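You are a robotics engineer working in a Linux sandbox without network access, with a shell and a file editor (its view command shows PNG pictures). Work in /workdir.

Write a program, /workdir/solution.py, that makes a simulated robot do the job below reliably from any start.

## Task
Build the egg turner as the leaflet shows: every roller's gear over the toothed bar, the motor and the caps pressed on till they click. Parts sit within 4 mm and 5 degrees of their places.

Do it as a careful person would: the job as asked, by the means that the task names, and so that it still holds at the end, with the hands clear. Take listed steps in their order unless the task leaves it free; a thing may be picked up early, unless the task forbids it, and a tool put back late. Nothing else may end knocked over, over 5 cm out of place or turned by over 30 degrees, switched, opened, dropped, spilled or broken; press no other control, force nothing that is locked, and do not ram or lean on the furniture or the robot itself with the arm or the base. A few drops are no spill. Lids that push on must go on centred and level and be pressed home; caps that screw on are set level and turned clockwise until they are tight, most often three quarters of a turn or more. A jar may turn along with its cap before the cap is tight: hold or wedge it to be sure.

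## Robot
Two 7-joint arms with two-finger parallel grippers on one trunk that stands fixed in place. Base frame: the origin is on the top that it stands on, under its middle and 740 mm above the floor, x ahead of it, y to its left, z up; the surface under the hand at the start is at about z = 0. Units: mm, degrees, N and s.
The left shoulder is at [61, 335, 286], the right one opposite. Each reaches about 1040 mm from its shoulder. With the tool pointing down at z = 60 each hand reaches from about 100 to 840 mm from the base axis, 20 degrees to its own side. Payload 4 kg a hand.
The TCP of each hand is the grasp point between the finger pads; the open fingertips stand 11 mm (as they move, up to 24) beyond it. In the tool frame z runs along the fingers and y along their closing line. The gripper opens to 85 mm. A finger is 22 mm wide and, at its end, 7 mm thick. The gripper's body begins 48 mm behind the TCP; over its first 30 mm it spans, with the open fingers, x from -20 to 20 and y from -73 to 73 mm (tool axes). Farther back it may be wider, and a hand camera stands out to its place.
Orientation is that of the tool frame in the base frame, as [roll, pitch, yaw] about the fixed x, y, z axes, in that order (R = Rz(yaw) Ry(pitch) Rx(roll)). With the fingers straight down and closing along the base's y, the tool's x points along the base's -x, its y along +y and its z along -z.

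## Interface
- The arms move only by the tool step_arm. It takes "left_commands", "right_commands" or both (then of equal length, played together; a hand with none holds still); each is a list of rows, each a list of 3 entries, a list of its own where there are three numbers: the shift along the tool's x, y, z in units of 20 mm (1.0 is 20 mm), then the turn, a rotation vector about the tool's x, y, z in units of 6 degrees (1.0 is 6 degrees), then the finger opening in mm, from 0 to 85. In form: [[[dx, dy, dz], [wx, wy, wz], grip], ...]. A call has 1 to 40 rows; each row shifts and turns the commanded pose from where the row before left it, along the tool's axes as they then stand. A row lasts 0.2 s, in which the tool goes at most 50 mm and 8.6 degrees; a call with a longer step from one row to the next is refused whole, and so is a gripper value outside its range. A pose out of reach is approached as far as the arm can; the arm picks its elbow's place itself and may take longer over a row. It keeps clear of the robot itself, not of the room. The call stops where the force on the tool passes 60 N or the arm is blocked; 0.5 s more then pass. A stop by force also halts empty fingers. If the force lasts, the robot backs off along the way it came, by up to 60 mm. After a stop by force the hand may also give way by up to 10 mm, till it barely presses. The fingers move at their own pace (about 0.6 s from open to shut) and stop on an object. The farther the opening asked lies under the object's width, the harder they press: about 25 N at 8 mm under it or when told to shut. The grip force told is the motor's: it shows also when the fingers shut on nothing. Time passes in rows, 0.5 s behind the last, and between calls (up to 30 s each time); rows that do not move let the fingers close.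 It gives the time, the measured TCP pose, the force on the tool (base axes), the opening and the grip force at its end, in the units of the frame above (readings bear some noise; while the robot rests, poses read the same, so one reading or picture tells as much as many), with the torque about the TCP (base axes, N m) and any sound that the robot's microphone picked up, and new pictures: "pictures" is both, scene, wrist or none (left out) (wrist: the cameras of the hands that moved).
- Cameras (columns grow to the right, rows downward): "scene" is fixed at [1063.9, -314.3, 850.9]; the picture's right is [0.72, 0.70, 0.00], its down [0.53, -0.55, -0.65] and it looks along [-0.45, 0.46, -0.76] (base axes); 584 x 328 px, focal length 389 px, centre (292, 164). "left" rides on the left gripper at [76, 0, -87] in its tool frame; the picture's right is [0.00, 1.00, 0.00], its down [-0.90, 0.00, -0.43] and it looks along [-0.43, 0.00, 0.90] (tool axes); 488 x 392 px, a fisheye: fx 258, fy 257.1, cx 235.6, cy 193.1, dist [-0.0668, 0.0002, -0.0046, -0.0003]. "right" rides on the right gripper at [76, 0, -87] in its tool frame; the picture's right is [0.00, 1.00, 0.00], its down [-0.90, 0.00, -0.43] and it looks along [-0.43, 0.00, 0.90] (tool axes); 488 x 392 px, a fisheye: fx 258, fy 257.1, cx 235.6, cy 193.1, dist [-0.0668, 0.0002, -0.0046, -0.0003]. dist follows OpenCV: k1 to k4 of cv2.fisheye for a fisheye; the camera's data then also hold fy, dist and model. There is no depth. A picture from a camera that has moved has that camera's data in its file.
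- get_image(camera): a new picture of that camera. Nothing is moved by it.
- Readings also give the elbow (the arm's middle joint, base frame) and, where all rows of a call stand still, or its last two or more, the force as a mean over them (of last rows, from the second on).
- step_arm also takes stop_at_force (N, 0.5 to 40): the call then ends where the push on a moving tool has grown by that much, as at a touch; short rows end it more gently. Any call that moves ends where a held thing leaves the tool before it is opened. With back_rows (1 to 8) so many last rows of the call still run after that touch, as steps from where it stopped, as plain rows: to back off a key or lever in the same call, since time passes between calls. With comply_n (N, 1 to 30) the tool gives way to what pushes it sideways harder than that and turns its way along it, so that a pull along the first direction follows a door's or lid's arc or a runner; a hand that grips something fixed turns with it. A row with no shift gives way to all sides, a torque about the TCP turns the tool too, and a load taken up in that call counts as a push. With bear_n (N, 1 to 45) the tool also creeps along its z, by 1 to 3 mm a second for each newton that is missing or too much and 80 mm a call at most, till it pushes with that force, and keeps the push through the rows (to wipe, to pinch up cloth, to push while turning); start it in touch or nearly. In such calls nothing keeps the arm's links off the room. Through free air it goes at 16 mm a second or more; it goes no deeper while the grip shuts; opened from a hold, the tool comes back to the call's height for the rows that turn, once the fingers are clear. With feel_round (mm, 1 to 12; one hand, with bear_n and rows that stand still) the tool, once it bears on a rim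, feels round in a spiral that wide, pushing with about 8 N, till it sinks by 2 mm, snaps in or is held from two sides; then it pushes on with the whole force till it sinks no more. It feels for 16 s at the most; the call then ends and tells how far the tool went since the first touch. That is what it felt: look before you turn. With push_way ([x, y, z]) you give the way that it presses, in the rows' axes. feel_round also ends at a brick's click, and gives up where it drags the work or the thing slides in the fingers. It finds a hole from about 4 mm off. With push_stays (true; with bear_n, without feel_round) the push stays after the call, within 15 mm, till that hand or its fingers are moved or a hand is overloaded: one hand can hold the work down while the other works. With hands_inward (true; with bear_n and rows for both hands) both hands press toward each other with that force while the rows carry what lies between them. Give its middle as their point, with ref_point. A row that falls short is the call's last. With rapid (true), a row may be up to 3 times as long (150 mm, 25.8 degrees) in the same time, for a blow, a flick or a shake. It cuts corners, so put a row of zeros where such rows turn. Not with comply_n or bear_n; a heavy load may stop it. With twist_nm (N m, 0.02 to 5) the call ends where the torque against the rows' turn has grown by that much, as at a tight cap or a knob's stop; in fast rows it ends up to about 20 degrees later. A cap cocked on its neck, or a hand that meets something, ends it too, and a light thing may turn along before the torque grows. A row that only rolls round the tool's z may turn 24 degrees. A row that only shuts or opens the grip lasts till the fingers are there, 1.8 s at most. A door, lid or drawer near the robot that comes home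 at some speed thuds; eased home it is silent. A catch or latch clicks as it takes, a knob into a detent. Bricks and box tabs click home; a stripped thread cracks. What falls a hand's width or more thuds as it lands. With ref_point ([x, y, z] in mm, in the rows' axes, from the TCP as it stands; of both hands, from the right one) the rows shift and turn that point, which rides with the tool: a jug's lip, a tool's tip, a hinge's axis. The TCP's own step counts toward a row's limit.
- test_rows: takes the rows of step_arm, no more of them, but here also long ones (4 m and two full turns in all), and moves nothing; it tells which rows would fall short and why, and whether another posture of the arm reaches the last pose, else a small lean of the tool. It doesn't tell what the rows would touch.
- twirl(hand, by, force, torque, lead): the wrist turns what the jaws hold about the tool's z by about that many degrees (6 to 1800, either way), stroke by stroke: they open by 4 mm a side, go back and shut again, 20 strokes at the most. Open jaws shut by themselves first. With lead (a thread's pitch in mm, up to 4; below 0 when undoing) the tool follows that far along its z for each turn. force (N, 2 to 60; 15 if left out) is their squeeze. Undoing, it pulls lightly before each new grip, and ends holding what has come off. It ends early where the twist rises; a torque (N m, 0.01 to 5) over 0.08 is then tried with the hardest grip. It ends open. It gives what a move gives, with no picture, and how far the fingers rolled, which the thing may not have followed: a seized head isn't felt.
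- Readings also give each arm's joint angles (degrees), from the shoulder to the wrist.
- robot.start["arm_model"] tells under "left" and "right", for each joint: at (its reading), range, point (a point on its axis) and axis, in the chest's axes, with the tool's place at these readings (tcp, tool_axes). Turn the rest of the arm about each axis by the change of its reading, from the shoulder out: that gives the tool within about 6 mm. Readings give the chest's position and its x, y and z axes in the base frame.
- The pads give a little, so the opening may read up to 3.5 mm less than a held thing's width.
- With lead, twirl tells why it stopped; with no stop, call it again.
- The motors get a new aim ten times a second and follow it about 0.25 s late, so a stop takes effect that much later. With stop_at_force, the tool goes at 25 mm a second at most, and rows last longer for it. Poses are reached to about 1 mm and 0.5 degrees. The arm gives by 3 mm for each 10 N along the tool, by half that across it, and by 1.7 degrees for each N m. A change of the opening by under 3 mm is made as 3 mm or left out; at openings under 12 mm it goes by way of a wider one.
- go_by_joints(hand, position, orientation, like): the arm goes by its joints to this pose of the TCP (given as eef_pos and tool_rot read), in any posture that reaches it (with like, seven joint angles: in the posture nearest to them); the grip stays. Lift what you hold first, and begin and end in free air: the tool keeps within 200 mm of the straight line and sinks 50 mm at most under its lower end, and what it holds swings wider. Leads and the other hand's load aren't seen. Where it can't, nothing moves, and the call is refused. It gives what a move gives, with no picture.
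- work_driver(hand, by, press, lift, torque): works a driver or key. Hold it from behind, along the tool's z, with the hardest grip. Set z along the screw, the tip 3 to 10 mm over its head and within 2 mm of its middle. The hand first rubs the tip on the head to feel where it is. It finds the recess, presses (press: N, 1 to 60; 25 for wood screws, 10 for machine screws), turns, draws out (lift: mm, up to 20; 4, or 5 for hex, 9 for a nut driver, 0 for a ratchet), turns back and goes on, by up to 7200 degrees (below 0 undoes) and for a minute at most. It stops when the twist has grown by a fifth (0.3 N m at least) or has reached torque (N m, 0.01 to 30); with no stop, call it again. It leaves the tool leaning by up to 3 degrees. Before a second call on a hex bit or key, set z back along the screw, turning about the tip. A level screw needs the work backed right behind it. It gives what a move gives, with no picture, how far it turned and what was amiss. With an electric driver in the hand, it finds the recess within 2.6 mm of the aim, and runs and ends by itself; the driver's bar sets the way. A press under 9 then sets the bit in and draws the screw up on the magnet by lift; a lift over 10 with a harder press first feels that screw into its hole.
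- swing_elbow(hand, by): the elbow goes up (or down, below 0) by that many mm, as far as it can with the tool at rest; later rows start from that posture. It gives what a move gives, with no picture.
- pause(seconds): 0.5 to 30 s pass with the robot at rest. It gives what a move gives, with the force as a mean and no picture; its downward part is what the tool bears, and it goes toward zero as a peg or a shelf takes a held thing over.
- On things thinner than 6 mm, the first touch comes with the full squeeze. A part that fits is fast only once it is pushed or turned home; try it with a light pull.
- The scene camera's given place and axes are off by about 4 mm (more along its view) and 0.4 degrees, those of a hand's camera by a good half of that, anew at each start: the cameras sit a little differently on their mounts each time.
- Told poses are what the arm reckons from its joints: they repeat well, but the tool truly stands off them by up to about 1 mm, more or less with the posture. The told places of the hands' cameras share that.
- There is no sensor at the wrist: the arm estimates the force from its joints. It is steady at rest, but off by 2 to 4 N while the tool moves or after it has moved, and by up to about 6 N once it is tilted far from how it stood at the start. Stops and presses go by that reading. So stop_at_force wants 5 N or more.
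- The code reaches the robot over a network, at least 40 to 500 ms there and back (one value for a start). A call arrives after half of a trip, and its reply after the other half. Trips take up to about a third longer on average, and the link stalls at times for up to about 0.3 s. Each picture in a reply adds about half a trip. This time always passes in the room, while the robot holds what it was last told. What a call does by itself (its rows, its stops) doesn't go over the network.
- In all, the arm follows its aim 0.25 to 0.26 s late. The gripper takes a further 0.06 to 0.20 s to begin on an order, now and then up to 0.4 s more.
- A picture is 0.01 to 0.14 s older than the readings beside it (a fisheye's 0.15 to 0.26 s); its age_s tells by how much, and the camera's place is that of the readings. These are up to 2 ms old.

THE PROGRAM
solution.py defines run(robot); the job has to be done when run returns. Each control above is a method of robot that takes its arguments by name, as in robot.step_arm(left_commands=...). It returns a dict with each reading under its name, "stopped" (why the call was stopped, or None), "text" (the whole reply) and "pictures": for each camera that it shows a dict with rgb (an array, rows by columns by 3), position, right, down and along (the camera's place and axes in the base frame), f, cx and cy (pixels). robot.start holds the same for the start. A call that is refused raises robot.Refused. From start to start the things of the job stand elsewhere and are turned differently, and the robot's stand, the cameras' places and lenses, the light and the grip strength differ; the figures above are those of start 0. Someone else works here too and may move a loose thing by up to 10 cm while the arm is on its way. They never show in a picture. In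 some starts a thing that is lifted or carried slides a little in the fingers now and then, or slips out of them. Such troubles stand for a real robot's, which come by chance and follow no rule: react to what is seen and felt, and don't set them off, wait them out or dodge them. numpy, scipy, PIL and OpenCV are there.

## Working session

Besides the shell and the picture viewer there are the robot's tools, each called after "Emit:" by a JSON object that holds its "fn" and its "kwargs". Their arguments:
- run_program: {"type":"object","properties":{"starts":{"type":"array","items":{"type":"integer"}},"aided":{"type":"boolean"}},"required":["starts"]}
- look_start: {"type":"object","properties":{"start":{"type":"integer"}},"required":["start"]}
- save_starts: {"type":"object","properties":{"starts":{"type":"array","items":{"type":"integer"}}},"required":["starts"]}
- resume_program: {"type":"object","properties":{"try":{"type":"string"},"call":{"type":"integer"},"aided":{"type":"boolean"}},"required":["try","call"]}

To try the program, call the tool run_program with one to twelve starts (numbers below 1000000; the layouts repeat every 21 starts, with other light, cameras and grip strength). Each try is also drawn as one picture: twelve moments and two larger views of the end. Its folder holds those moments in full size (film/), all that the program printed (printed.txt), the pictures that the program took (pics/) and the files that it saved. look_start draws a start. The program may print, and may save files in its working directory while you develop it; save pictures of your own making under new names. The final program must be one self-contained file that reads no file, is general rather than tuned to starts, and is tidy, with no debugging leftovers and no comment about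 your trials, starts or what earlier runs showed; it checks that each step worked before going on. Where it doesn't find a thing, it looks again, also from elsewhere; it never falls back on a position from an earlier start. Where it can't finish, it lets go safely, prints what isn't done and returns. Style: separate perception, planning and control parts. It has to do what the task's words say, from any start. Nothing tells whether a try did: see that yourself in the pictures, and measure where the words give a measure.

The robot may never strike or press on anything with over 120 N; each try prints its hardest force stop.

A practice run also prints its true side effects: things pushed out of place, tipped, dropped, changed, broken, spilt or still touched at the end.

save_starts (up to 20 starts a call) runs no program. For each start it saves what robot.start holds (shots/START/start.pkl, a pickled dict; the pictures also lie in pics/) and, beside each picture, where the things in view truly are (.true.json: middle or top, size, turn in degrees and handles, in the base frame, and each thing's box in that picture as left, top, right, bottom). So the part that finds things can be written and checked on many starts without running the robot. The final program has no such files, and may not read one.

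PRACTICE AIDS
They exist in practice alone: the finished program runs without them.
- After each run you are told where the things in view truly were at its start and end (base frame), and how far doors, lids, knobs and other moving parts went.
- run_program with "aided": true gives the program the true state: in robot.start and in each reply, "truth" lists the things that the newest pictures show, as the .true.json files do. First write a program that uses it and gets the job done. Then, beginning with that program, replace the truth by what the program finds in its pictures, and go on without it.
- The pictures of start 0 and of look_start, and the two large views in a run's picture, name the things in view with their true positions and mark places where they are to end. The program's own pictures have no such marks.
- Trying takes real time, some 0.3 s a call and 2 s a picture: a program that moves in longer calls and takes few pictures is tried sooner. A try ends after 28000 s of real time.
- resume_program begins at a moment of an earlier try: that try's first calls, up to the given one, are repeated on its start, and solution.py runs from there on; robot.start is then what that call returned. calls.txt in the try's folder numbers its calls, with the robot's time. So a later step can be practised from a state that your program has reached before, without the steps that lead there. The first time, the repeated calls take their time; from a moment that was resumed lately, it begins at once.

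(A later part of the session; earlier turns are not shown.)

Emit:
{"fn": "run_program", "kwargs": {"starts": [0,1,2,3,4,5,10,13], "aided": true}}

```text
start 0: the program ran to its end; ended at 744 s after 310 calls; force stops 0; side effects: none; picture: runs/012_start0/film.png
truly, at the start (base frame, mm): toothed bar middle [581.0, 380.0, 41.0], turned 180.0 degrees; egg roller middle [710.0, -135.0, 26.0], turned 180.0 degrees; egg roller middle [658.0, -135.0, 26.0], turned 180.0 degrees; egg roller middle [606.0, -135.0, 26.0], turned 180.0 degrees; egg roller middle [554.0, -135.0, 26.0], turned 180.0 degrees; egg roller middle [502.0, -135.0, 26.0], turned 180.0 degrees; egg roller middle [450.0, -135.0, 26.0], turned 180.0 degrees; keeper strip middle [580.0, 430.0, 23.0], turned 180.0 degrees; lane divider middle [580.0, 532.0, 24.0], turned 180.0 degrees; keeper strip middle [580.0, 482.0, 23.0], turned 180.0 degrees; lane divider middle [580.0, 578.0, 24.0], turned 180.0 degrees; drive arm middle [690.0, 300.0, 22.0], turned 90.0 degrees; push cap middle [662.0, -22.0, 17.0], turned -104.0 degrees; push cap middle [609.0, -22.0, 17.0], turned 85.0 degrees; push cap middle [757.0, 59.0, 8.0], turned 86.0 degrees; push cap middle [758.0, 156.0, 8.0], turned -93.0 degrees
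truly, at the end (base frame, mm): toothed bar middle [463.0, 177.0, 35.0], turned 90.0 degrees; egg roller middle [532.0, 60.0, 33.0], turned 90.0 degrees; egg roller middle [531.0, 96.0, 33.0], turned 90.0 degrees; egg roller middle [531.0, 133.0, 33.0], turned 90.0 degrees; egg roller middle [532.0, 241.0, 33.0], turned 90.0 degrees; egg roller middle [531.0, 205.0, 33.0], turned 90.0 degrees; egg roller middle [532.0, 168.0, 33.0], turned 90.0 degrees; keeper strip middle [449.0, 150.0, 47.0], turned 90.0 degrees; lane divider middle [511.0, 150.0, 61.0], turned 90.0 degrees; keeper strip middle [613.0, 149.0, 47.0], turned 90.0 degrees; lane divider middle [561.0, 151.0, 61.0], turned 90.0 degrees; drive arm middle [497.0, 306.0, 48.0], turned 89.0 degrees; push cap middle [613.0, 267.0, 59.0], turned -65.0 degrees; push cap middle [449.0, 267.0, 59.0], turned 126.0 degrees; push cap middle [449.0, 33.0, 59.0], turned 41.0 degrees; push cap middle [613.0, 33.0, 59.0], turned -140.0 degrees
 lane divider cost 0.0 [580. 532.  24.]
  held 0.97 1.0 106  [ 0.1  0.1 -0.  -0.   0.1 -0.1]
  down lane divider [ 0.5 -0.1  1.2] [-0.6  1.2  4.6] False
  gap 1.5 1.0
  check lane divider 1.0 1.0 279 [-0.1  0.2  0.   0.  -0.  -0. ] 0.3
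[c297 v119 t718] pick left lane divider cost 0.0 [581. 578.  24.]
  held 1.0 1.0 106  [-0.   0.1 -0.1 -0.   0.1 -0.1]
  down lane divider [0.4 0.4 0.8] [0.  0.5 3.4] False
  gap 1.2 1.0
  check lane divider 0.98 1.0 279 [ 0.8 -0.6  0.  -0.  -0.   0.1] 1.1
cpu 53

start 1: the program ran to its end; ended at 563 s after 223 calls; force stops 0; side effects: none; picture: runs/012_start1/film.png
truly, at the start (base frame, mm): toothed bar middle [581.0, 380.0, 41.0], turned 180.0 degrees; egg roller middle [710.0, -135.0, 26.0], turned 180.0 degrees; egg roller middle [658.0, -135.0, 26.0], turned 180.0 degrees; egg roller middle [606.0, -135.0, 26.0], turned 180.0 degrees; egg roller middle [554.0, -135.0, 26.0], turned 180.0 degrees; egg roller middle [502.0, -135.0, 26.0], turned 180.0 degrees; egg roller middle [450.0, -135.0, 26.0], turned 180.0 degrees; keeper strip middle [580.0, 430.0, 23.0], turned 180.0 degrees; lane divider middle [580.0, 532.0, 24.0], turned 180.0 degrees; keeper strip middle [580.0, 482.0, 23.0], turned 180.0 degrees; lane divider middle [580.0, 578.0, 24.0], turned 180.0 degrees; drive arm middle [690.0, 300.0, 22.0], turned 90.0 degrees; push cap middle [680.0, 162.0, 17.0], turned 51.0 degrees; push cap middle [739.0, 201.0, 17.0], turned -2.0 degrees; push cap middle [750.0, 105.0, 8.0], turned -166.0 degrees; push cap middle [649.0, -18.0, 17.0], turned -27.0 degrees
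truly, at the end (base frame, mm): toothed bar middle [463.0, 176.0, 35.0], turned 90.0 degrees; egg roller middle [532.0, 60.0, 33.0], turned 90.0 degrees; egg roller middle [531.0, 96.0, 33.0], turned 90.0 degrees; egg roller middle [532.0, 132.0, 33.0], turned 90.0 degrees; egg roller middle [531.0, 240.0, 33.0], turned 90.0 degrees; egg roller middle [532.0, 204.0, 33.0], turned 90.0 degrees; egg roller middle [532.0, 168.0, 33.0], turned 90.0 degrees; keeper strip middle [449.0, 150.0, 47.0], turned 90.0 degrees; lane divider middle [580.0, 532.0, 24.0], turned 180.0 degrees; keeper strip middle [613.0, 149.0, 47.0], turned 90.0 degrees; lane divider middle [580.0, 578.0, 24.0], turned 180.0 degrees; drive arm middle [690.0, 300.0, 22.0], turned 90.0 degrees; push cap middle [613.0, 267.0, 59.0], turned 66.0 degrees; push cap middle [449.0, 33.0, 59.0], turned 14.0 degrees; push cap middle [613.0, 33.0, 59.0], turned -165.0 degrees; push cap middle [449.0, 267.0, 59.0], turned 24.0 degrees
raceback (most recent call last):
  File "solution.py", line 1786, in run
    try: _run(robot)
         ~~~~^^^^^^^
  File "solution.py", line 1742, in run
    Job(robot).run()
    ~~~~~~~~~~~~~~^^
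  File "solution.py", line 1737, in run
    self.build(kind)
    ~~~~~~~~~~^^^^^^
  File "solution.py", line 1718, in build
    seats = open_seats(self.world, kind)
  File "solution.py", line 937, in open_seats
    bar = next(thing for thing in world.fitted if thing.kind is BAR)
StopIteration
cpu 47

start 2: the program ran to its end; ended at 671 s after 286 calls; force stops 0; side effects: none; picture: runs/012_start2/film.png
truly, at the start (base frame, mm): toothed bar middle [581.0, 380.0, 41.0], turned 180.0 degrees; egg roller middle [710.0, -135.0, 26.0], turned 180.0 degrees; egg roller middle [658.0, -135.0, 26.0], turned 180.0 degrees; egg roller middle [606.0, -135.0, 26.0], turned 180.0 degrees; egg roller middle [554.0, -135.0, 26.0], turned 180.0 degrees; egg roller middle [502.0, -135.0, 26.0], turned 180.0 degrees; egg roller middle [450.0, -135.0, 26.0], turned 180.0 degrees; keeper strip middle [580.0, 430.0, 23.0], turned 180.0 degrees; lane divider middle [580.0, 532.0, 24.0], turned 180.0 degrees; keeper strip middle [580.0, 482.0, 23.0], turned 180.0 degrees; lane divider middle [580.0, 578.0, 24.0], turned 180.0 degrees; drive arm middle [690.0, 300.0, 22.0], turned 90.0 degrees; push cap middle [749.0, 200.0, 8.0], turned -49.0 degrees; push cap middle [736.0, 70.0, 17.0], turned 76.0 degrees; push cap middle [716.0, 156.0, 17.0], turned 92.0 degrees; push cap middle [767.0, 3.0, 8.0], turned -91.0 degrees
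truly, at the end (base frame, mm): toothed bar middle [463.0, 176.0, 35.0], turned 90.0 degrees; egg roller middle [531.0, 61.0, 33.0], turned 90.0 degrees; egg roller middle [532.0, 97.0, 33.0], turned 90.0 degrees; egg roller middle [531.0, 132.0, 33.0], turned 90.0 degrees; egg roller middle [531.0, 240.0, 33.0], turned 90.0 degrees; egg roller middle [530.0, 205.0, 33.0], turned 90.0 degrees; egg roller middle [532.0, 169.0, 33.0], turned 90.0 degrees; keeper strip middle [449.0, 150.0, 47.0], turned 90.0 degrees; lane divider middle [511.0, 150.0, 61.0], turned 90.0 degrees; keeper strip middle [613.0, 151.0, 47.0], turned 90.0 degrees; lane divider middle [561.0, 150.0, 61.0], turned 90.0 degrees; drive arm middle [498.0, 306.0, 48.0], turned 90.0 degrees; push cap middle [449.0, 33.0, 59.0], turned -49.0 degrees; push cap middle [613.0, 267.0, 59.0], turned 92.0 degrees; push cap middle [449.0, 267.0, 59.0], turned 109.0 degrees; push cap middle [613.0, 33.0, 59.0], turned -93.0 degrees
vider cost 0.0 [580. 533.  23.]
  held 0.99 1.0 102  [ 0.4 -0.1 -0.   0.   0.  -0.1]
  down lane divider [ 0.  -0.2  0. ] [ 0.9 -1.   1. ] False
  gap 0.3 1.0
  check lane divider 0.98 1.0 274 [-0.2  0.2  0.   0.  -0.   0.1] 0.4
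[c273 v112 t645] pick left lane divider cost 0.0 [580. 579.  25.]
  held 0.98 1.0 101  [ 0.2 -0.  -0.   0.   0.  -0.1]
  down lane divider [-0.1 -0.4  1.9] [-0.5  0.   5.2] False
  gap 1.9 0.99
  check lane divider 1.0 1.0 275 [-0.6 -0.2  0.  -0.  -0.  -0.1] 0.7
cpu 50

start 3: the program ran to its end; ended at 754 s after 292 calls; force stops 0; side effects: none; picture: runs/012_start3/film.png
truly, at the start (base frame, mm): toothed bar middle [631.0, 330.0, 41.0], turned 180.0 degrees; egg roller middle [760.0, -185.0, 26.0], turned 180.0 degrees; egg roller middle [708.0, -185.0, 26.0], turned 180.0 degrees; egg roller middle [656.0, -185.0, 26.0], turned 180.0 degrees; egg roller middle [604.0, -185.0, 26.0], turned 180.0 degrees; egg roller middle [552.0, -185.0, 26.0], turned 180.0 degrees; egg roller middle [500.0, -185.0, 26.0], turned 180.0 degrees; keeper strip middle [630.0, 380.0, 23.0], turned 180.0 degrees; lane divider middle [630.0, 482.0, 24.0], turned 180.0 degrees; keeper strip middle [630.0, 432.0, 23.0], turned 180.0 degrees; lane divider middle [630.0, 528.0, 24.0], turned 180.0 degrees; drive arm middle [740.0, 250.0, 22.0], turned 90.0 degrees; push cap middle [765.0, -63.0, 17.0], turned -17.0 degrees; push cap middle [780.0, 156.0, 17.0], turned 160.0 degrees; push cap middle [723.0, -20.0, 17.0], turned -63.0 degrees; push cap middle [759.0, 292.0, 17.0], turned -76.0 degrees
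truly, at the end (base frame, mm): toothed bar middle [514.0, 127.0, 35.0], turned 90.0 degrees; egg roller middle [582.0, 9.0, 33.0], turned 90.0 degrees; egg roller middle [582.0, 46.0, 33.0], turned 90.0 degrees; egg roller middle [583.0, 82.0, 33.0], turned 90.0 degrees; egg roller middle [582.0, 118.0, 33.0], turned 90.0 degrees; egg roller middle [583.0, 154.0, 33.0], turned 90.0 degrees; egg roller middle [583.0, 190.0, 33.0], turned 90.0 degrees; keeper strip middle [499.0, 100.0, 47.0], turned 90.0 degrees; lane divider middle [562.0, 100.0, 61.0], turned 90.0 degrees; keeper strip middle [664.0, 99.0, 47.0], turned 90.0 degrees; lane divider middle [612.0, 99.0, 61.0], turned 90.0 degrees; drive arm middle [548.0, 255.0, 48.0], turned 89.0 degrees; push cap middle [499.0, -17.0, 59.0], turned -33.0 degrees; push cap middle [500.0, 217.0, 59.0], turned 172.0 degrees; push cap middle [664.0, 217.0, 59.0], turned -31.0 degrees; push cap middle [663.0, -17.0, 59.0], turned -59.0 degrees
 divider cost 0.0 [630. 481.  23.]
  held 0.92 1.0 102  [-0.   0.1 -0.  -0.   0.1 -0.1]
  down lane divider [ 0.6 -0.5  0.6] [-0.2 -0.6  4.4] False
  gap 1.1 1.0
  check lane divider 1.0 1.0 274 [-0.2 -0.3 -0.   0.  -0.   0.2] 0.7
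[c279 v119 t726] pick left lane divider cost 0.0 [631. 527.  23.]
  held 0.99 1.0 103  [-0.2  0.1 -0.1 -0.   0.1 -0.1]
  down lane divider [ 0.6 -0.5  0.6] [0.9 0.7 1.9] False
  gap 0.5 1.0
  check lane divider 0.99 0.95 275 [-0.4 -0.6  0.  -0.  -0.   0. ] 0.7
cpu 81

start 4: the program ran to its end; ended at 604 s after 254 calls; force stops 0; side effects: none; picture: runs/012_start4/film.png
truly, at the start (base frame, mm): toothed bar middle [580.0, 380.0, 41.0], turned -180.0 degrees; egg roller middle [711.0, -135.0, 26.0], turned -180.0 degrees; egg roller middle [659.0, -135.0, 26.0], turned -180.0 degrees; egg roller middle [607.0, -135.0, 26.0], turned -180.0 degrees; egg roller middle [555.0, -135.0, 26.0], turned -180.0 degrees; egg roller middle [503.0, -135.0, 26.0], turned -180.0 degrees; egg roller middle [451.0, -135.0, 26.0], turned -180.0 degrees; keeper strip middle [580.0, 430.0, 23.0], turned -180.0 degrees; lane divider middle [580.0, 532.0, 24.0], turned -180.0 degrees; keeper strip middle [580.0, 482.0, 23.0], turned -180.0 degrees; lane divider middle [580.0, 578.0, 24.0], turned -180.0 degrees; drive arm middle [690.0, 300.0, 22.0], turned 90.0 degrees; push cap middle [666.0, 14.0, 17.0], turned -134.0 degrees; push cap middle [580.0, -10.0, 17.0], turned -108.0 degrees; push cap middle [718.0, 89.0, 17.0], turned 20.0 degrees; push cap middle [726.0, 159.0, 17.0], turned -168.0 degrees
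truly, at the end (base frame, mm): toothed bar middle [462.0, 175.0, 35.0], turned 90.0 degrees; egg roller middle [531.0, 60.0, 33.0], turned 90.0 degrees; egg roller middle [531.0, 96.0, 33.0], turned 90.0 degrees; egg roller middle [531.0, 133.0, 33.0], turned 90.0 degrees; egg roller middle [531.0, 240.0, 33.0], turned 90.0 degrees; egg roller middle [530.0, 205.0, 33.0], turned 90.0 degrees; egg roller middle [531.0, 168.0, 33.0], turned 90.0 degrees; keeper strip middle [448.0, 149.0, 47.0], turned 90.0 degrees; lane divider middle [580.0, 532.0, 24.0], turned -180.0 degrees; keeper strip middle [612.0, 150.0, 47.0], turned 90.0 degrees; lane divider middle [580.0, 578.0, 24.0], turned -180.0 degrees; drive arm middle [690.0, 300.0, 22.0], turned 90.0 degrees; push cap middle [612.0, 268.0, 59.0], turned -104.0 degrees; push cap middle [449.0, 33.0, 59.0], turned -66.0 degrees; push cap middle [613.0, 34.0, 59.0], turned 34.0 degrees; push cap middle [448.0, 267.0, 59.0], turned -122.0 degrees
raceback (most recent call last):
  File "solution.py", line 1786, in run
    try: _run(robot)
         ~~~~^^^^^^^
  File "solution.py", line 1742, in run
    Job(robot).run()
    ~~~~~~~~~~~~~~^^
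  File "solution.py", line 1737, in run
    self.build(kind)
    ~~~~~~~~~~^^^^^^
  File "solution.py", line 1718, in build
    seats = open_seats(self.world, kind)
  File "solution.py", line 937, in open_seats
    bar = next(thing for thing in world.fitted if thing.kind is BAR)
StopIteration
cpu 46

start 5: the program ran to its end; ended at 746 s after 293 calls; force stops 0; side effects: none; picture: runs/012_start5/film.png
truly, at the start (base frame, mm): toothed bar middle [581.0, 330.0, 41.0], turned 180.0 degrees; egg roller middle [710.0, -185.0, 26.0], turned 180.0 degrees; egg roller middle [658.0, -185.0, 26.0], turned 180.0 degrees; egg roller middle [606.0, -185.0, 26.0], turned 180.0 degrees; egg roller middle [554.0, -185.0, 26.0], turned 180.0 degrees; egg roller middle [502.0, -185.0, 26.0], turned 180.0 degrees; egg roller middle [450.0, -185.0, 26.0], turned 180.0 degrees; keeper strip middle [580.0, 380.0, 23.0], turned 180.0 degrees; lane divider middle [580.0, 482.0, 24.0], turned 180.0 degrees; keeper strip middle [580.0, 432.0, 23.0], turned 180.0 degrees; lane divider middle [580.0, 528.0, 24.0], turned 180.0 degrees; drive arm middle [690.0, 250.0, 22.0], turned 90.0 degrees; push cap middle [749.0, -309.0, 8.0], turned 149.0 degrees; push cap middle [719.0, 18.0, 17.0], turned -53.0 degrees; push cap middle [659.0, -58.0, 17.0], turned 169.0 degrees; push cap middle [723.0, -26.0, 17.0], turned -96.0 degrees
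truly, at the end (base frame, mm): toothed bar middle [463.0, 127.0, 35.0], turned 90.0 degrees; egg roller middle [532.0, 11.0, 33.0], turned 90.0 degrees; egg roller middle [532.0, 47.0, 33.0], turned 90.0 degrees; egg roller middle [531.0, 83.0, 33.0], turned 90.0 degrees; egg roller middle [532.0, 119.0, 33.0], turned 90.0 degrees; egg roller middle [532.0, 190.0, 33.0], turned 90.0 degrees; egg roller middle [532.0, 155.0, 33.0], turned 90.0 degrees; keeper strip middle [449.0, 100.0, 47.0], turned 90.0 degrees; lane divider middle [511.0, 101.0, 61.0], turned 90.0 degrees; keeper strip middle [613.0, 100.0, 47.0], turned 90.0 degrees; lane divider middle [561.0, 100.0, 61.0], turned 90.0 degrees; drive arm middle [497.0, 255.0, 48.0], turned 90.0 degrees; push cap middle [449.0, -17.0, 59.0], turned 178.0 degrees; push cap middle [449.0, 217.0, 59.0], turned -160.0 degrees; push cap middle [613.0, -16.0, 59.0], turned -124.0 degrees; turner motor middle [531.0, 255.0, 35.0], turned 90.0 degrees
vider cost 0.0 [580. 482.  25.]
  held 0.98 1.0 104  [-0.   0.  -0.1 -0.   0.1  0.1]
  down lane divider [0.4 0.  1.1] [-0.1  0.2 -0.2] True
  gap 1.4 0.98
  check lane divider 0.98 0.88 279 [ 0.2  0.3  0.   0.  -0.  -0. ] 0.4
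[c280 v115 t717] pick left lane divider cost 0.0 [580. 528.  25.]
  held 0.98 1.0 103  [-0.2  0.  -0.1 -0.   0.1  0.1]
  down lane divider [ 0.5 -0.3  2. ] [-1.5 -0.1  2.4] False
  gap 2.6 0.98
  check lane divider 0.97 0.95 275 [-0.5 -0.4  0.  -0.  -0.   0.1] 0.9
cpu 53

start 10: the program ran to its end; ended at 724 s after 272 calls; force stops 0; side effects: none; picture: runs/012_start10/film.png
truly, at the start (base frame, mm): toothed bar middle [581.0, 380.0, 41.0], turned 180.0 degrees; egg roller middle [710.0, -135.0, 26.0], turned 180.0 degrees; egg roller middle [658.0, -135.0, 26.0], turned 180.0 degrees; egg roller middle [606.0, -135.0, 26.0], turned 180.0 degrees; egg roller middle [554.0, -135.0, 26.0], turned 180.0 degrees; egg roller middle [502.0, -135.0, 26.0], turned 180.0 degrees; egg roller middle [450.0, -135.0, 26.0], turned 180.0 degrees; keeper strip middle [580.0, 430.0, 23.0], turned 180.0 degrees; lane divider middle [580.0, 532.0, 24.0], turned 180.0 degrees; keeper strip middle [580.0, 482.0, 23.0], turned 180.0 degrees; lane divider middle [580.0, 578.0, 24.0], turned 180.0 degrees; drive arm middle [690.0, 300.0, 22.0], turned 90.0 degrees; push cap middle [751.0, 182.0, 8.0], turned -90.0 degrees; push cap middle [739.0, -10.0, 17.0], turned -24.0 degrees; push cap middle [635.0, -22.0, 17.0], turned 121.0 degrees; push cap middle [709.0, 235.0, 17.0], turned 72.0 degrees
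truly, at the end (base frame, mm): toothed bar middle [463.0, 175.0, 35.0], turned 90.0 degrees; egg roller middle [533.0, 60.0, 33.0], turned 90.0 degrees; egg roller middle [532.0, 97.0, 33.0], turned 90.0 degrees; egg roller middle [532.0, 132.0, 33.0], turned 90.0 degrees; egg roller middle [533.0, 241.0, 33.0], turned 90.0 degrees; egg roller middle [532.0, 204.0, 33.0], turned 90.0 degrees; egg roller middle [533.0, 169.0, 33.0], turned 90.0 degrees; keeper strip middle [450.0, 150.0, 47.0], turned 90.0 degrees; lane divider middle [580.0, 532.0, 24.0], turned 180.0 degrees; keeper strip middle [614.0, 150.0, 47.0], turned 90.0 degrees; lane divider middle [580.0, 578.0, 24.0], turned 180.0 degrees; drive arm middle [690.0, 300.0, 22.0], turned 90.0 degrees; push cap middle [450.0, 33.0, 59.0], turned -40.0 degrees; push cap middle [614.0, 34.0, 59.0], turned -55.0 degrees; push cap middle [613.0, 268.0, 59.0], turned -178.0 degrees; push cap middle [449.0, 267.0, 59.0], turned 86.0 degrees
raceback (most recent call last):
  File "solution.py", line 1786, in run
    try: _run(robot)
         ~~~~^^^^^^^
  File "solution.py", line 1742, in run
    Job(robot).run()
    ~~~~~~~~~~~~~~^^
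  File "solution.py", line 1737, in run
    self.build(kind)
    ~~~~~~~~~~^^^^^^
  File "solution.py", line 1718, in build
    seats = open_seats(self.world, kind)
  File "solution.py", line 937, in open_seats
    bar = next(thing for thing in world.fitted if thing.kind is BAR)
StopIteration
cpu 81

start 13: the program ran to its end; ended at 713 s after 274 calls; force stops 0; side effects: none; picture: runs/012_start13/film.png
truly, at the start (base frame, mm): toothed bar middle [581.0, 380.0, 41.0], turned 180.0 degrees; egg roller middle [710.0, -135.0, 26.0], turned 180.0 degrees; egg roller middle [658.0, -135.0, 26.0], turned 180.0 degrees; egg roller middle [606.0, -135.0, 26.0], turned 180.0 degrees; egg roller middle [554.0, -135.0, 26.0], turned 180.0 degrees; egg roller middle [502.0, -135.0, 26.0], turned 180.0 degrees; egg roller middle [450.0, -135.0, 26.0], turned 180.0 degrees; keeper strip middle [580.0, 430.0, 23.0], turned 180.0 degrees; lane divider middle [580.0, 532.0, 24.0], turned 180.0 degrees; keeper strip middle [580.0, 482.0, 23.0], turned 180.0 degrees; lane divider middle [580.0, 578.0, 24.0], turned 180.0 degrees; drive arm middle [690.0, 300.0, 22.0], turned 90.0 degrees; push cap middle [678.0, 98.0, 17.0], turned 88.0 degrees; push cap middle [635.0, -19.0, 17.0], turned -123.0 degrees; push cap middle [702.0, 332.0, 17.0], turned 160.0 degrees; push cap middle [649.0, 336.0, 17.0], turned -108.0 degrees
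truly, at the end (base frame, mm): toothed bar middle [463.0, 177.0, 35.0], turned 90.0 degrees; egg roller middle [531.0, 60.0, 33.0], turned 90.0 degrees; egg roller middle [531.0, 97.0, 33.0], turned 90.0 degrees; egg roller middle [531.0, 132.0, 33.0], turned 90.0 degrees; egg roller middle [532.0, 240.0, 33.0], turned 90.0 degrees; egg roller middle [531.0, 205.0, 33.0], turned 90.0 degrees; egg roller middle [532.0, 169.0, 33.0], turned 90.0 degrees; keeper strip middle [449.0, 150.0, 47.0], turned 90.0 degrees; lane divider middle [510.0, 150.0, 61.0], turned 90.0 degrees; keeper strip middle [613.0, 151.0, 47.0], turned 90.0 degrees; lane divider middle [560.0, 150.0, 61.0], turned 90.0 degrees; drive arm middle [497.0, 305.0, 48.0], turned 89.0 degrees; push cap middle [613.0, 267.0, 59.0], turned 105.0 degrees; push cap middle [449.0, 267.0, 59.0], turned -95.0 degrees; push cap middle [449.0, 33.0, 59.0], turned -142.0 degrees; push cap middle [613.0, 33.0, 59.0], turned -32.0 degrees
er cost 0.0 [580. 531.  23.]
  held 0.94 1.0 110  [-0.3 -0.  -0.1  0.   0.1  0. ]
  down lane divider [ 0.1 -0.1  0.8] [-0.5  0.   2. ] False
  gap 0.8 0.98
  check lane divider 0.96 0.85 279 [-0.1  0.7  0.   0.  -0.   0. ] 0.8
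[c261 v109 t683] pick left lane divider cost 0.0 [580. 577.  24.]
  held 0.96 1.0 110  [-0.1 -0.  -0.1  0.   0.1  0. ]
  down lane divider [ 0.1 -0.3  0.8] [ 0.4 -0.4  2.6] False
  gap 1.1 0.99
  check lane divider 0.98 1.0 274 [-0.5 -0.1  0.  -0.  -0.  -0.1] 0.5
cpu 51
```

```bash
cd /workdir; wc -l src/*.py; ls runs | tail -20; cat src/00_head.py src/10_shapes.py
```

```text
   80 src/00_head.py
  195 src/10_shapes.py
  221 src/20_see.py
  153 src/25_find.py
  258 src/28_world.py
  352 src/30_plan.py
  135 src/40_control.py
  350 src/50_job.py
 1744 total
009_start14
009_start18
009_start19
009_start2
009_start3
009_start4
009_start5
009_start8
010_start0
011_start0
011_start14
011_start3
012_start0
012_start1
012_start10
012_start13
012_start2
012_start3
012_start4
012_start5
"""Build the egg turner of the leaflet with two arms and their hand cameras.

Parts of the program: the kit's shapes, perception (finding and fitting those shapes in
pictures), planning (grasps, free places, routes), control (the arms) and the job itself.
Lengths are in mm and angles in degrees. A pose is a 4 x 4 matrix in the base frame.
"""
import dataclasses
import functools
import itertools

import cv2
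import numpy as np
from scipy.ndimage import map_coordinates
from scipy.spatial import ConvexHull
from scipy.spatial.transform import Rotation


# ======================================================================================
# Poses
# ======================================================================================

def pose_of(axes, place):
    pose = np.eye(4)
    pose[:3, :3], pose[:3, 3] = axes, place
    return pose


def shift(x=0.0, y=0.0, z=0.0):
    return pose_of(np.eye(3), (x, y, z))


def turn(axis, angle):
    return pose_of(Rotation.from_euler(axis, angle, degrees=True).as_matrix(), (0, 0, 0))


def flat(x, y, z, yaw=0.0):
    return shift(x, y, z) @ turn("z", yaw)


def nudge(six):
    """The pose made of a shift and a rotation vector."""
    return pose_of(Rotation.from_rotvec(np.radians(six[3:6])).as_matrix(), six[:3])


def six_of(pose):
    return np.r_[pose[:3, 3], np.degrees(Rotation.from_matrix(pose[:3, :3]).as_rotvec())]


def inverse(pose):
    return pose_of(pose[:3, :3].T, -pose[:3, :3].T @ pose[:3, 3])


def apply(pose, points):
    return np.asarray(points, float) @ pose[:3, :3].T + pose[:3, 3]


def yaw_of(pose):
    """The heading of a pose's x axis, read off its y axis so that a lean doesn't matter."""
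    upright = 1.0 if pose[2, 2] > 0 else -1.0
    return float(np.degrees(np.arctan2(-upright * pose[0, 1], upright * pose[1, 1])))


def tilt_of(pose):
    return float(np.degrees(np.arccos(np.clip(pose[2, 2], -1, 1))))


def wrap(angle, period=360.0):
    return (angle + period / 2) % period - period / 2


def apart(a, b):
    """The level distance between two poses."""
    return float(np.hypot(*(a[:2, 3] - b[:2, 3])))


def hand_pose(place, yaw, lean=0.0):
    """Fingers down, the camera's side toward yaw; a lean swings the fingers toward that side."""
    return flat(*place, yaw) @ turn("x", 180) @ turn("y", lean)


# ======================================================================================
# Shapes
# ======================================================================================

def box(xs, ys, zs):
    return np.array(list(itertools.product(xs, ys, zs)), float)


def lathe(profile, at=(0, 0, 0), axis=2, sides=20):
    """The corners of a round solid, from (radius, height) pairs along one axis."""
    angles = (np.arange(sides) + 0.5) * 2 * np.pi / sides
    grow = 2 / (1 + np.cos(np.pi / sides))
    corners = [(grow * r * np.cos(a), grow * r * np.sin(a), h) for r, h in profile for a in angles]
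    return np.roll(corners, (axis + 1) % 3, axis=1) + np.asarray(at, float)


def merlons(ends, gaps, gap, across, top, chamfer):
    """The pieces of a wall along x that stand between chamfered gaps."""
    pieces = []
    for start, end in zip([ends[0]] + [g + gap / 2 for g in gaps],
                          [g - gap / 2 for g in gaps] + [ends[1]]):
        narrow = (start + chamfer * (start != ends[0]), end - chamfer * (end != ends[1]))
        pieces.append(np.vstack([box((start, end), across, (1, top - 3)), box(narrow, across, [top])]))
    return pieces


class Shape:
    """A union of convex solids. The coloured ones give the outline that is sought in pictures."""

    def __init__(self, coloured, others=(), spacing=2.5):
        self.solids = list(coloured) + list(others)
        self.coloured = len(coloured)
        self.corners = np.vstack(self.solids)
        self.low, self.high = self.corners.min(0), self.corners.max(0)
        hulls = [ConvexHull(solid) for solid in self.solids]
        faces = [np.unique(np.round(hull.equations, 5), axis=0) for hull in hulls]
        self.planes = np.vstack(faces)
        self.firsts = np.cumsum([0] + [len(f) for f in faces[:-1]])
        samples = [s for hull in hulls[:self.coloured] for s in self._edge_samples(hull, spacing)]
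        self.points, self.tangents, self.normals = (np.array(c) for c in zip(*samples))
        edges = np.array([point for hull in hulls for point, _, _ in self._edge_samples(hull, spacing)])
        self.skin = edges[self.distance(edges) > -0.1]

    @staticmethod
    def _edge_samples(hull, spacing):
        normals = hull.equations[:, :3]
        for face, (corners, neighbours) in enumerate(zip(hull.simplices, hull.neighbors)):
            for k, other in enumerate(neighbours):
                if other > face and normals[face] @ normals[other] < 0.9999:
                    a, b = hull.points[np.delete(corners, k)]
                    length = np.linalg.norm(b - a)
                    count = max(1, int(length / spacing))
                    for share in (np.arange(count) + 0.5) / count:
                        yield a + (b - a) * share, (b - a) / length, (normals[face], normals[other])

    def distance(self, points):
        """About how far each point lies outside the shape; below zero inside it."""
        heights = points @ self.planes[:, :3].T + self.planes[:, 3]
        return np.maximum.reduceat(heights, self.firsts, axis=1).min(1)

    def cast(self, pose, eye, rays, coloured_only=False):
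        """How far along each ray the shape is met when it stands at pose; inf for a miss."""
        eye, rays = apply(inverse(pose), eye), rays @ pose[:3, :3] + 1e-9
        near, far = np.sort([(self.low - eye) / rays, (self.high - eye) / rays], axis=0)
        close = np.nonzero((near.max(1) < far.min(1)) & (far.min(1) > 0))[0]
        depth = np.full(len(rays), np.inf)
        for batch in np.array_split(close, 1 + len(close) // 4000) if len(close) else ():
            slope = rays[batch] @ self.planes[:, :3].T + 1e-12
            reach = -(self.planes[:, :3] @ eye + self.planes[:, 3]) / slope
            enter = np.maximum.reduceat(np.where(slope < 0, reach, -np.inf), self.firsts, axis=1)
            leave = np.minimum.reduceat(np.where(slope > 0, reach, np.inf), self.firsts, axis=1)
            hits = np.where((enter < leave) & (enter > 0), enter, np.inf)
            depth[batch] = hits[:, :self.coloured if coloured_only else None].min(1)
        return depth


# The frame's x runs toward the motor's platform and its y toward the rear wall.
FLOOR, WALL_TOP, PIN_TOP = 3.0, 33.0, 51.0
NOTCHES = (-90, -54, -18, 18, 54, 90)
SLOTS = (-30, 20)
PINS = tuple(itertools.product((-117, 117), (-82, 82)))
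MOTOR_X, BAR_Y, BAR_PIN_X, MOTOR_TOP = 155.0, 68.0, 129.7, 30.0
SCREWS = ((13.5, 17.5, MOTOR_TOP), (-13.5, -17.5, MOTOR_TOP))
BOARD_THICKNESS = 9.2


def pin(x, y, foot, top, radius=3.0):
    return lathe([(radius, foot), (radius, top - 2), (radius - 1.2, top)], (x, y, 0), sides=12)


def frame_shape():
    solids = [box((-130, 190), (-90, 90), (0, FLOOR)), box((-130, -122), (44, 74), (0, 18)),
              box((-120, 184.5), (58.5, 61.5), (1, 7)), box((130, 184.5), (74, 77), (1, 7)),
              pin(MOTOR_X, 0, 1, 10, 5)]
    for side in (-1, 1):
        long_wall, end_wall = (74 * side, 90 * side), (122 * side, 130 * side)
        solids += [box((-130, 130), long_wall, (0, 20.3)), box(end_wall, (-54, 44), (0, 43)),
                   box((141.5, 168.5), (27 * side, 29 * side), (1, 7))]
        solids += merlons((-130, 130), NOTCHES, 6.6, long_wall, WALL_TOP, 3)
        solids += [piece[:, (1, 0, 2)] for piece in merlons((-54, 44), SLOTS, 5, end_wall, 53, 2)]
    return Shape(solids + [pin(x, y, 20, PIN_TOP) for x, y in PINS])


def wooden_rests():
    """The racks on the board that carries the kit; the board's top is at z = 0."""
    rests = [box((-157, 157), (y - 5, y + 5), (-1, 18)) for y in (-394, -234)]
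    for side in (-1, 1):
        rests += [box((76 * side, 84 * side), (177, 330), (-1, 10)),
                  box((76 * side, 84 * side), (336, 416), (-1, 12)),
                  box((110 + 18 * side, 110 + 26 * side), (106, 136), (-1, 8))]
    return rests


def motor_layers():
    """The motor's rounded lid, its brass shaft and the two dark screws in the lid."""
    def level(inset, z):
        return box((inset - 20, 20 - inset), (inset - 25, 25 - inset), [z])

    lid = np.vstack([level(0.6, MOTOR_TOP - 2.2), level(2.2, MOTOR_TOP - 0.6), level(4.5, MOTOR_TOP)])
    body = np.vstack([level(0, 0), level(0, MOTOR_TOP - 4.5), level(0.7, MOTOR_TOP - 2.2)])
    shaft = pin(0, 0, MOTOR_TOP, 43.3)
    screws = [lathe([(2.2, 0), (2.2, 0.2)], at, sides=12) for at in SCREWS]
    return ((Shape([lid], [body, shaft]), "any"), (Shape([shaft], spacing=1), "yellow"),
            (Shape(screws, [shaft]), "dark"))


def fingertip(opening):
    """How far the fingertips stand beyond the TCP: they swing on links as they close."""
    link = 57.15
    return 11 + np.sqrt(link ** 2 - (opening / 2 - 5) ** 2) - np.sqrt(link ** 2 - 37.6 ** 2)


@functools.lru_cache(maxsize=None)
def gripper_shape(opening):
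    """The hand in its tool frame, at an opening in whole millimetres."""
    tip, inner = fingertip(opening), opening / 2
    solids = [box((-20, 20), (-45, 45), (-80, -51)), lathe([(46, -230), (46, -85), (36, -70)], sides=12)]
    for side in (-1, 1):
        solids += [box((-11, 11), (side * inner, side * (inner + 7.5)), (tip - 37, tip)),
                   box((-8, 8), (side * inner, side * (inner + 13.5)), (tip - 44, tip - 5)),
                   np.vstack([box((-14, 14), (side * inner, side * (inner + 15)), [tip - 37]),
                              box((-14, 14), [side * (inner + 32)], [tip - 45]),
                              box((-20, 20), (side * 5, side * 70), (-84, -68))])]
    return Shape(solids + [box((50, 100), (-22, 22), (-130, -98))], spacing=5)


@dataclasses.dataclass(frozen=True, eq=False)
class Kind:
    """What is known of one sort of thing."""
    name: str
    layers: tuple               # (shape, colour) pairs; the first shape is the whole thing
    height: float = 0.0         # of its origin over the board, where the kit offers it
    hues: tuple = None
    contrast: float = 15.0      # the least step in its colour that counts as an edge
    tolerance: float = 0.8      # how many pixels an edge may lie off its outline
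    reversible: bool = False    # whether half a turn about the upright leaves it the same

    @property
    def shape(self):
        return self.layers[0][0]

    @property
    def colour(self):
        return self.layers[0][1]


TABLE_SHAPE = Shape([box((0, 1200), (-1000, 1000), (-50, 0))], spacing=500)
RESTS = Shape(wooden_rests(), spacing=10)
BOARD = Kind("board", ((Shape([box((-160, 160), (-430, 430), (-BOARD_THICKNESS, 0))], spacing=8), "dark"),),
             reversible=True)
FRAME = Kind("frame", ((frame_shape(), "white"),))
BAR = Kind("toothed bar",
           ((Shape([box((-138.5, 138.5), (-5.5, 5.5), (0, 7)), box((114.5, 138.5), (-5.5, 5.5), (1, 30))],
                   [pin(BAR_PIN_X, 0, 10, 43)]), "red"),), height=10, hues=(-20, 14))
ROLLER = Kind("roller",
              ((Shape([lathe([(11, -72.5), (11, 62)], axis=0)],
                      [lathe([(12.3, 62), (12.3, 72.5)], axis=0),
                       lathe([(2.25, -88), (2.25, 88)], axis=0, sides=8)]), "yellow"),), height=17, hues=(38, 68))
KEEPER = Kind("keeper strip", ((Shape([box((-130, 130), (-8, 8), (-4, 4))], spacing=2), "blue"),),
              height=14, hues=(195, 245), contrast=10, reversible=True)
DRIVE_ARM = Kind("drive arm", ((Shape([box((-43, 43), (-9, 9), (-4.3, 4.3))], spacing=1.5), "orange"),),
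                 height=12.5, hues=(13, 36), reversible=True)
DIVIDER = Kind("lane divider",
               ((Shape([box((-130, 130), (-2, 2), (-6.5, 14.5)), box((-120.5, 120.5), (-2, 2), (-14.5, 0))],
                       spacing=2), "green"),), height=14.5, hues=(105, 175), contrast=8, reversible=True)
CAP = Kind("cap", ((Shape([lathe([(7.6, -7.5), (8.5, 4), (8.5, 6.5), (7.5, 7.5)], sides=32)], spacing=1.5),
                    "soot"),), height=7.5, contrast=6, reversible=True)
MOTOR = Kind("motor", motor_layers(), contrast=10, tolerance=1.2, reversible=True)
OPEN_PADS = Kind("finger pads",
                 ((Shape([box((-11.1, 8.4), (42.8 * side, 51.1 * side), (-25, 11)) for side in (-1, 1)],
                         [box(xs, (inner * side, 70 * side), zs) for side in (-1, 1)
                          for xs, inner, zs in (((-14, 14), 42, (-50, -16)), ((-8, 12), 46, (-30, 4)))],
                         spacing=1), "any"),), contrast=40)
```

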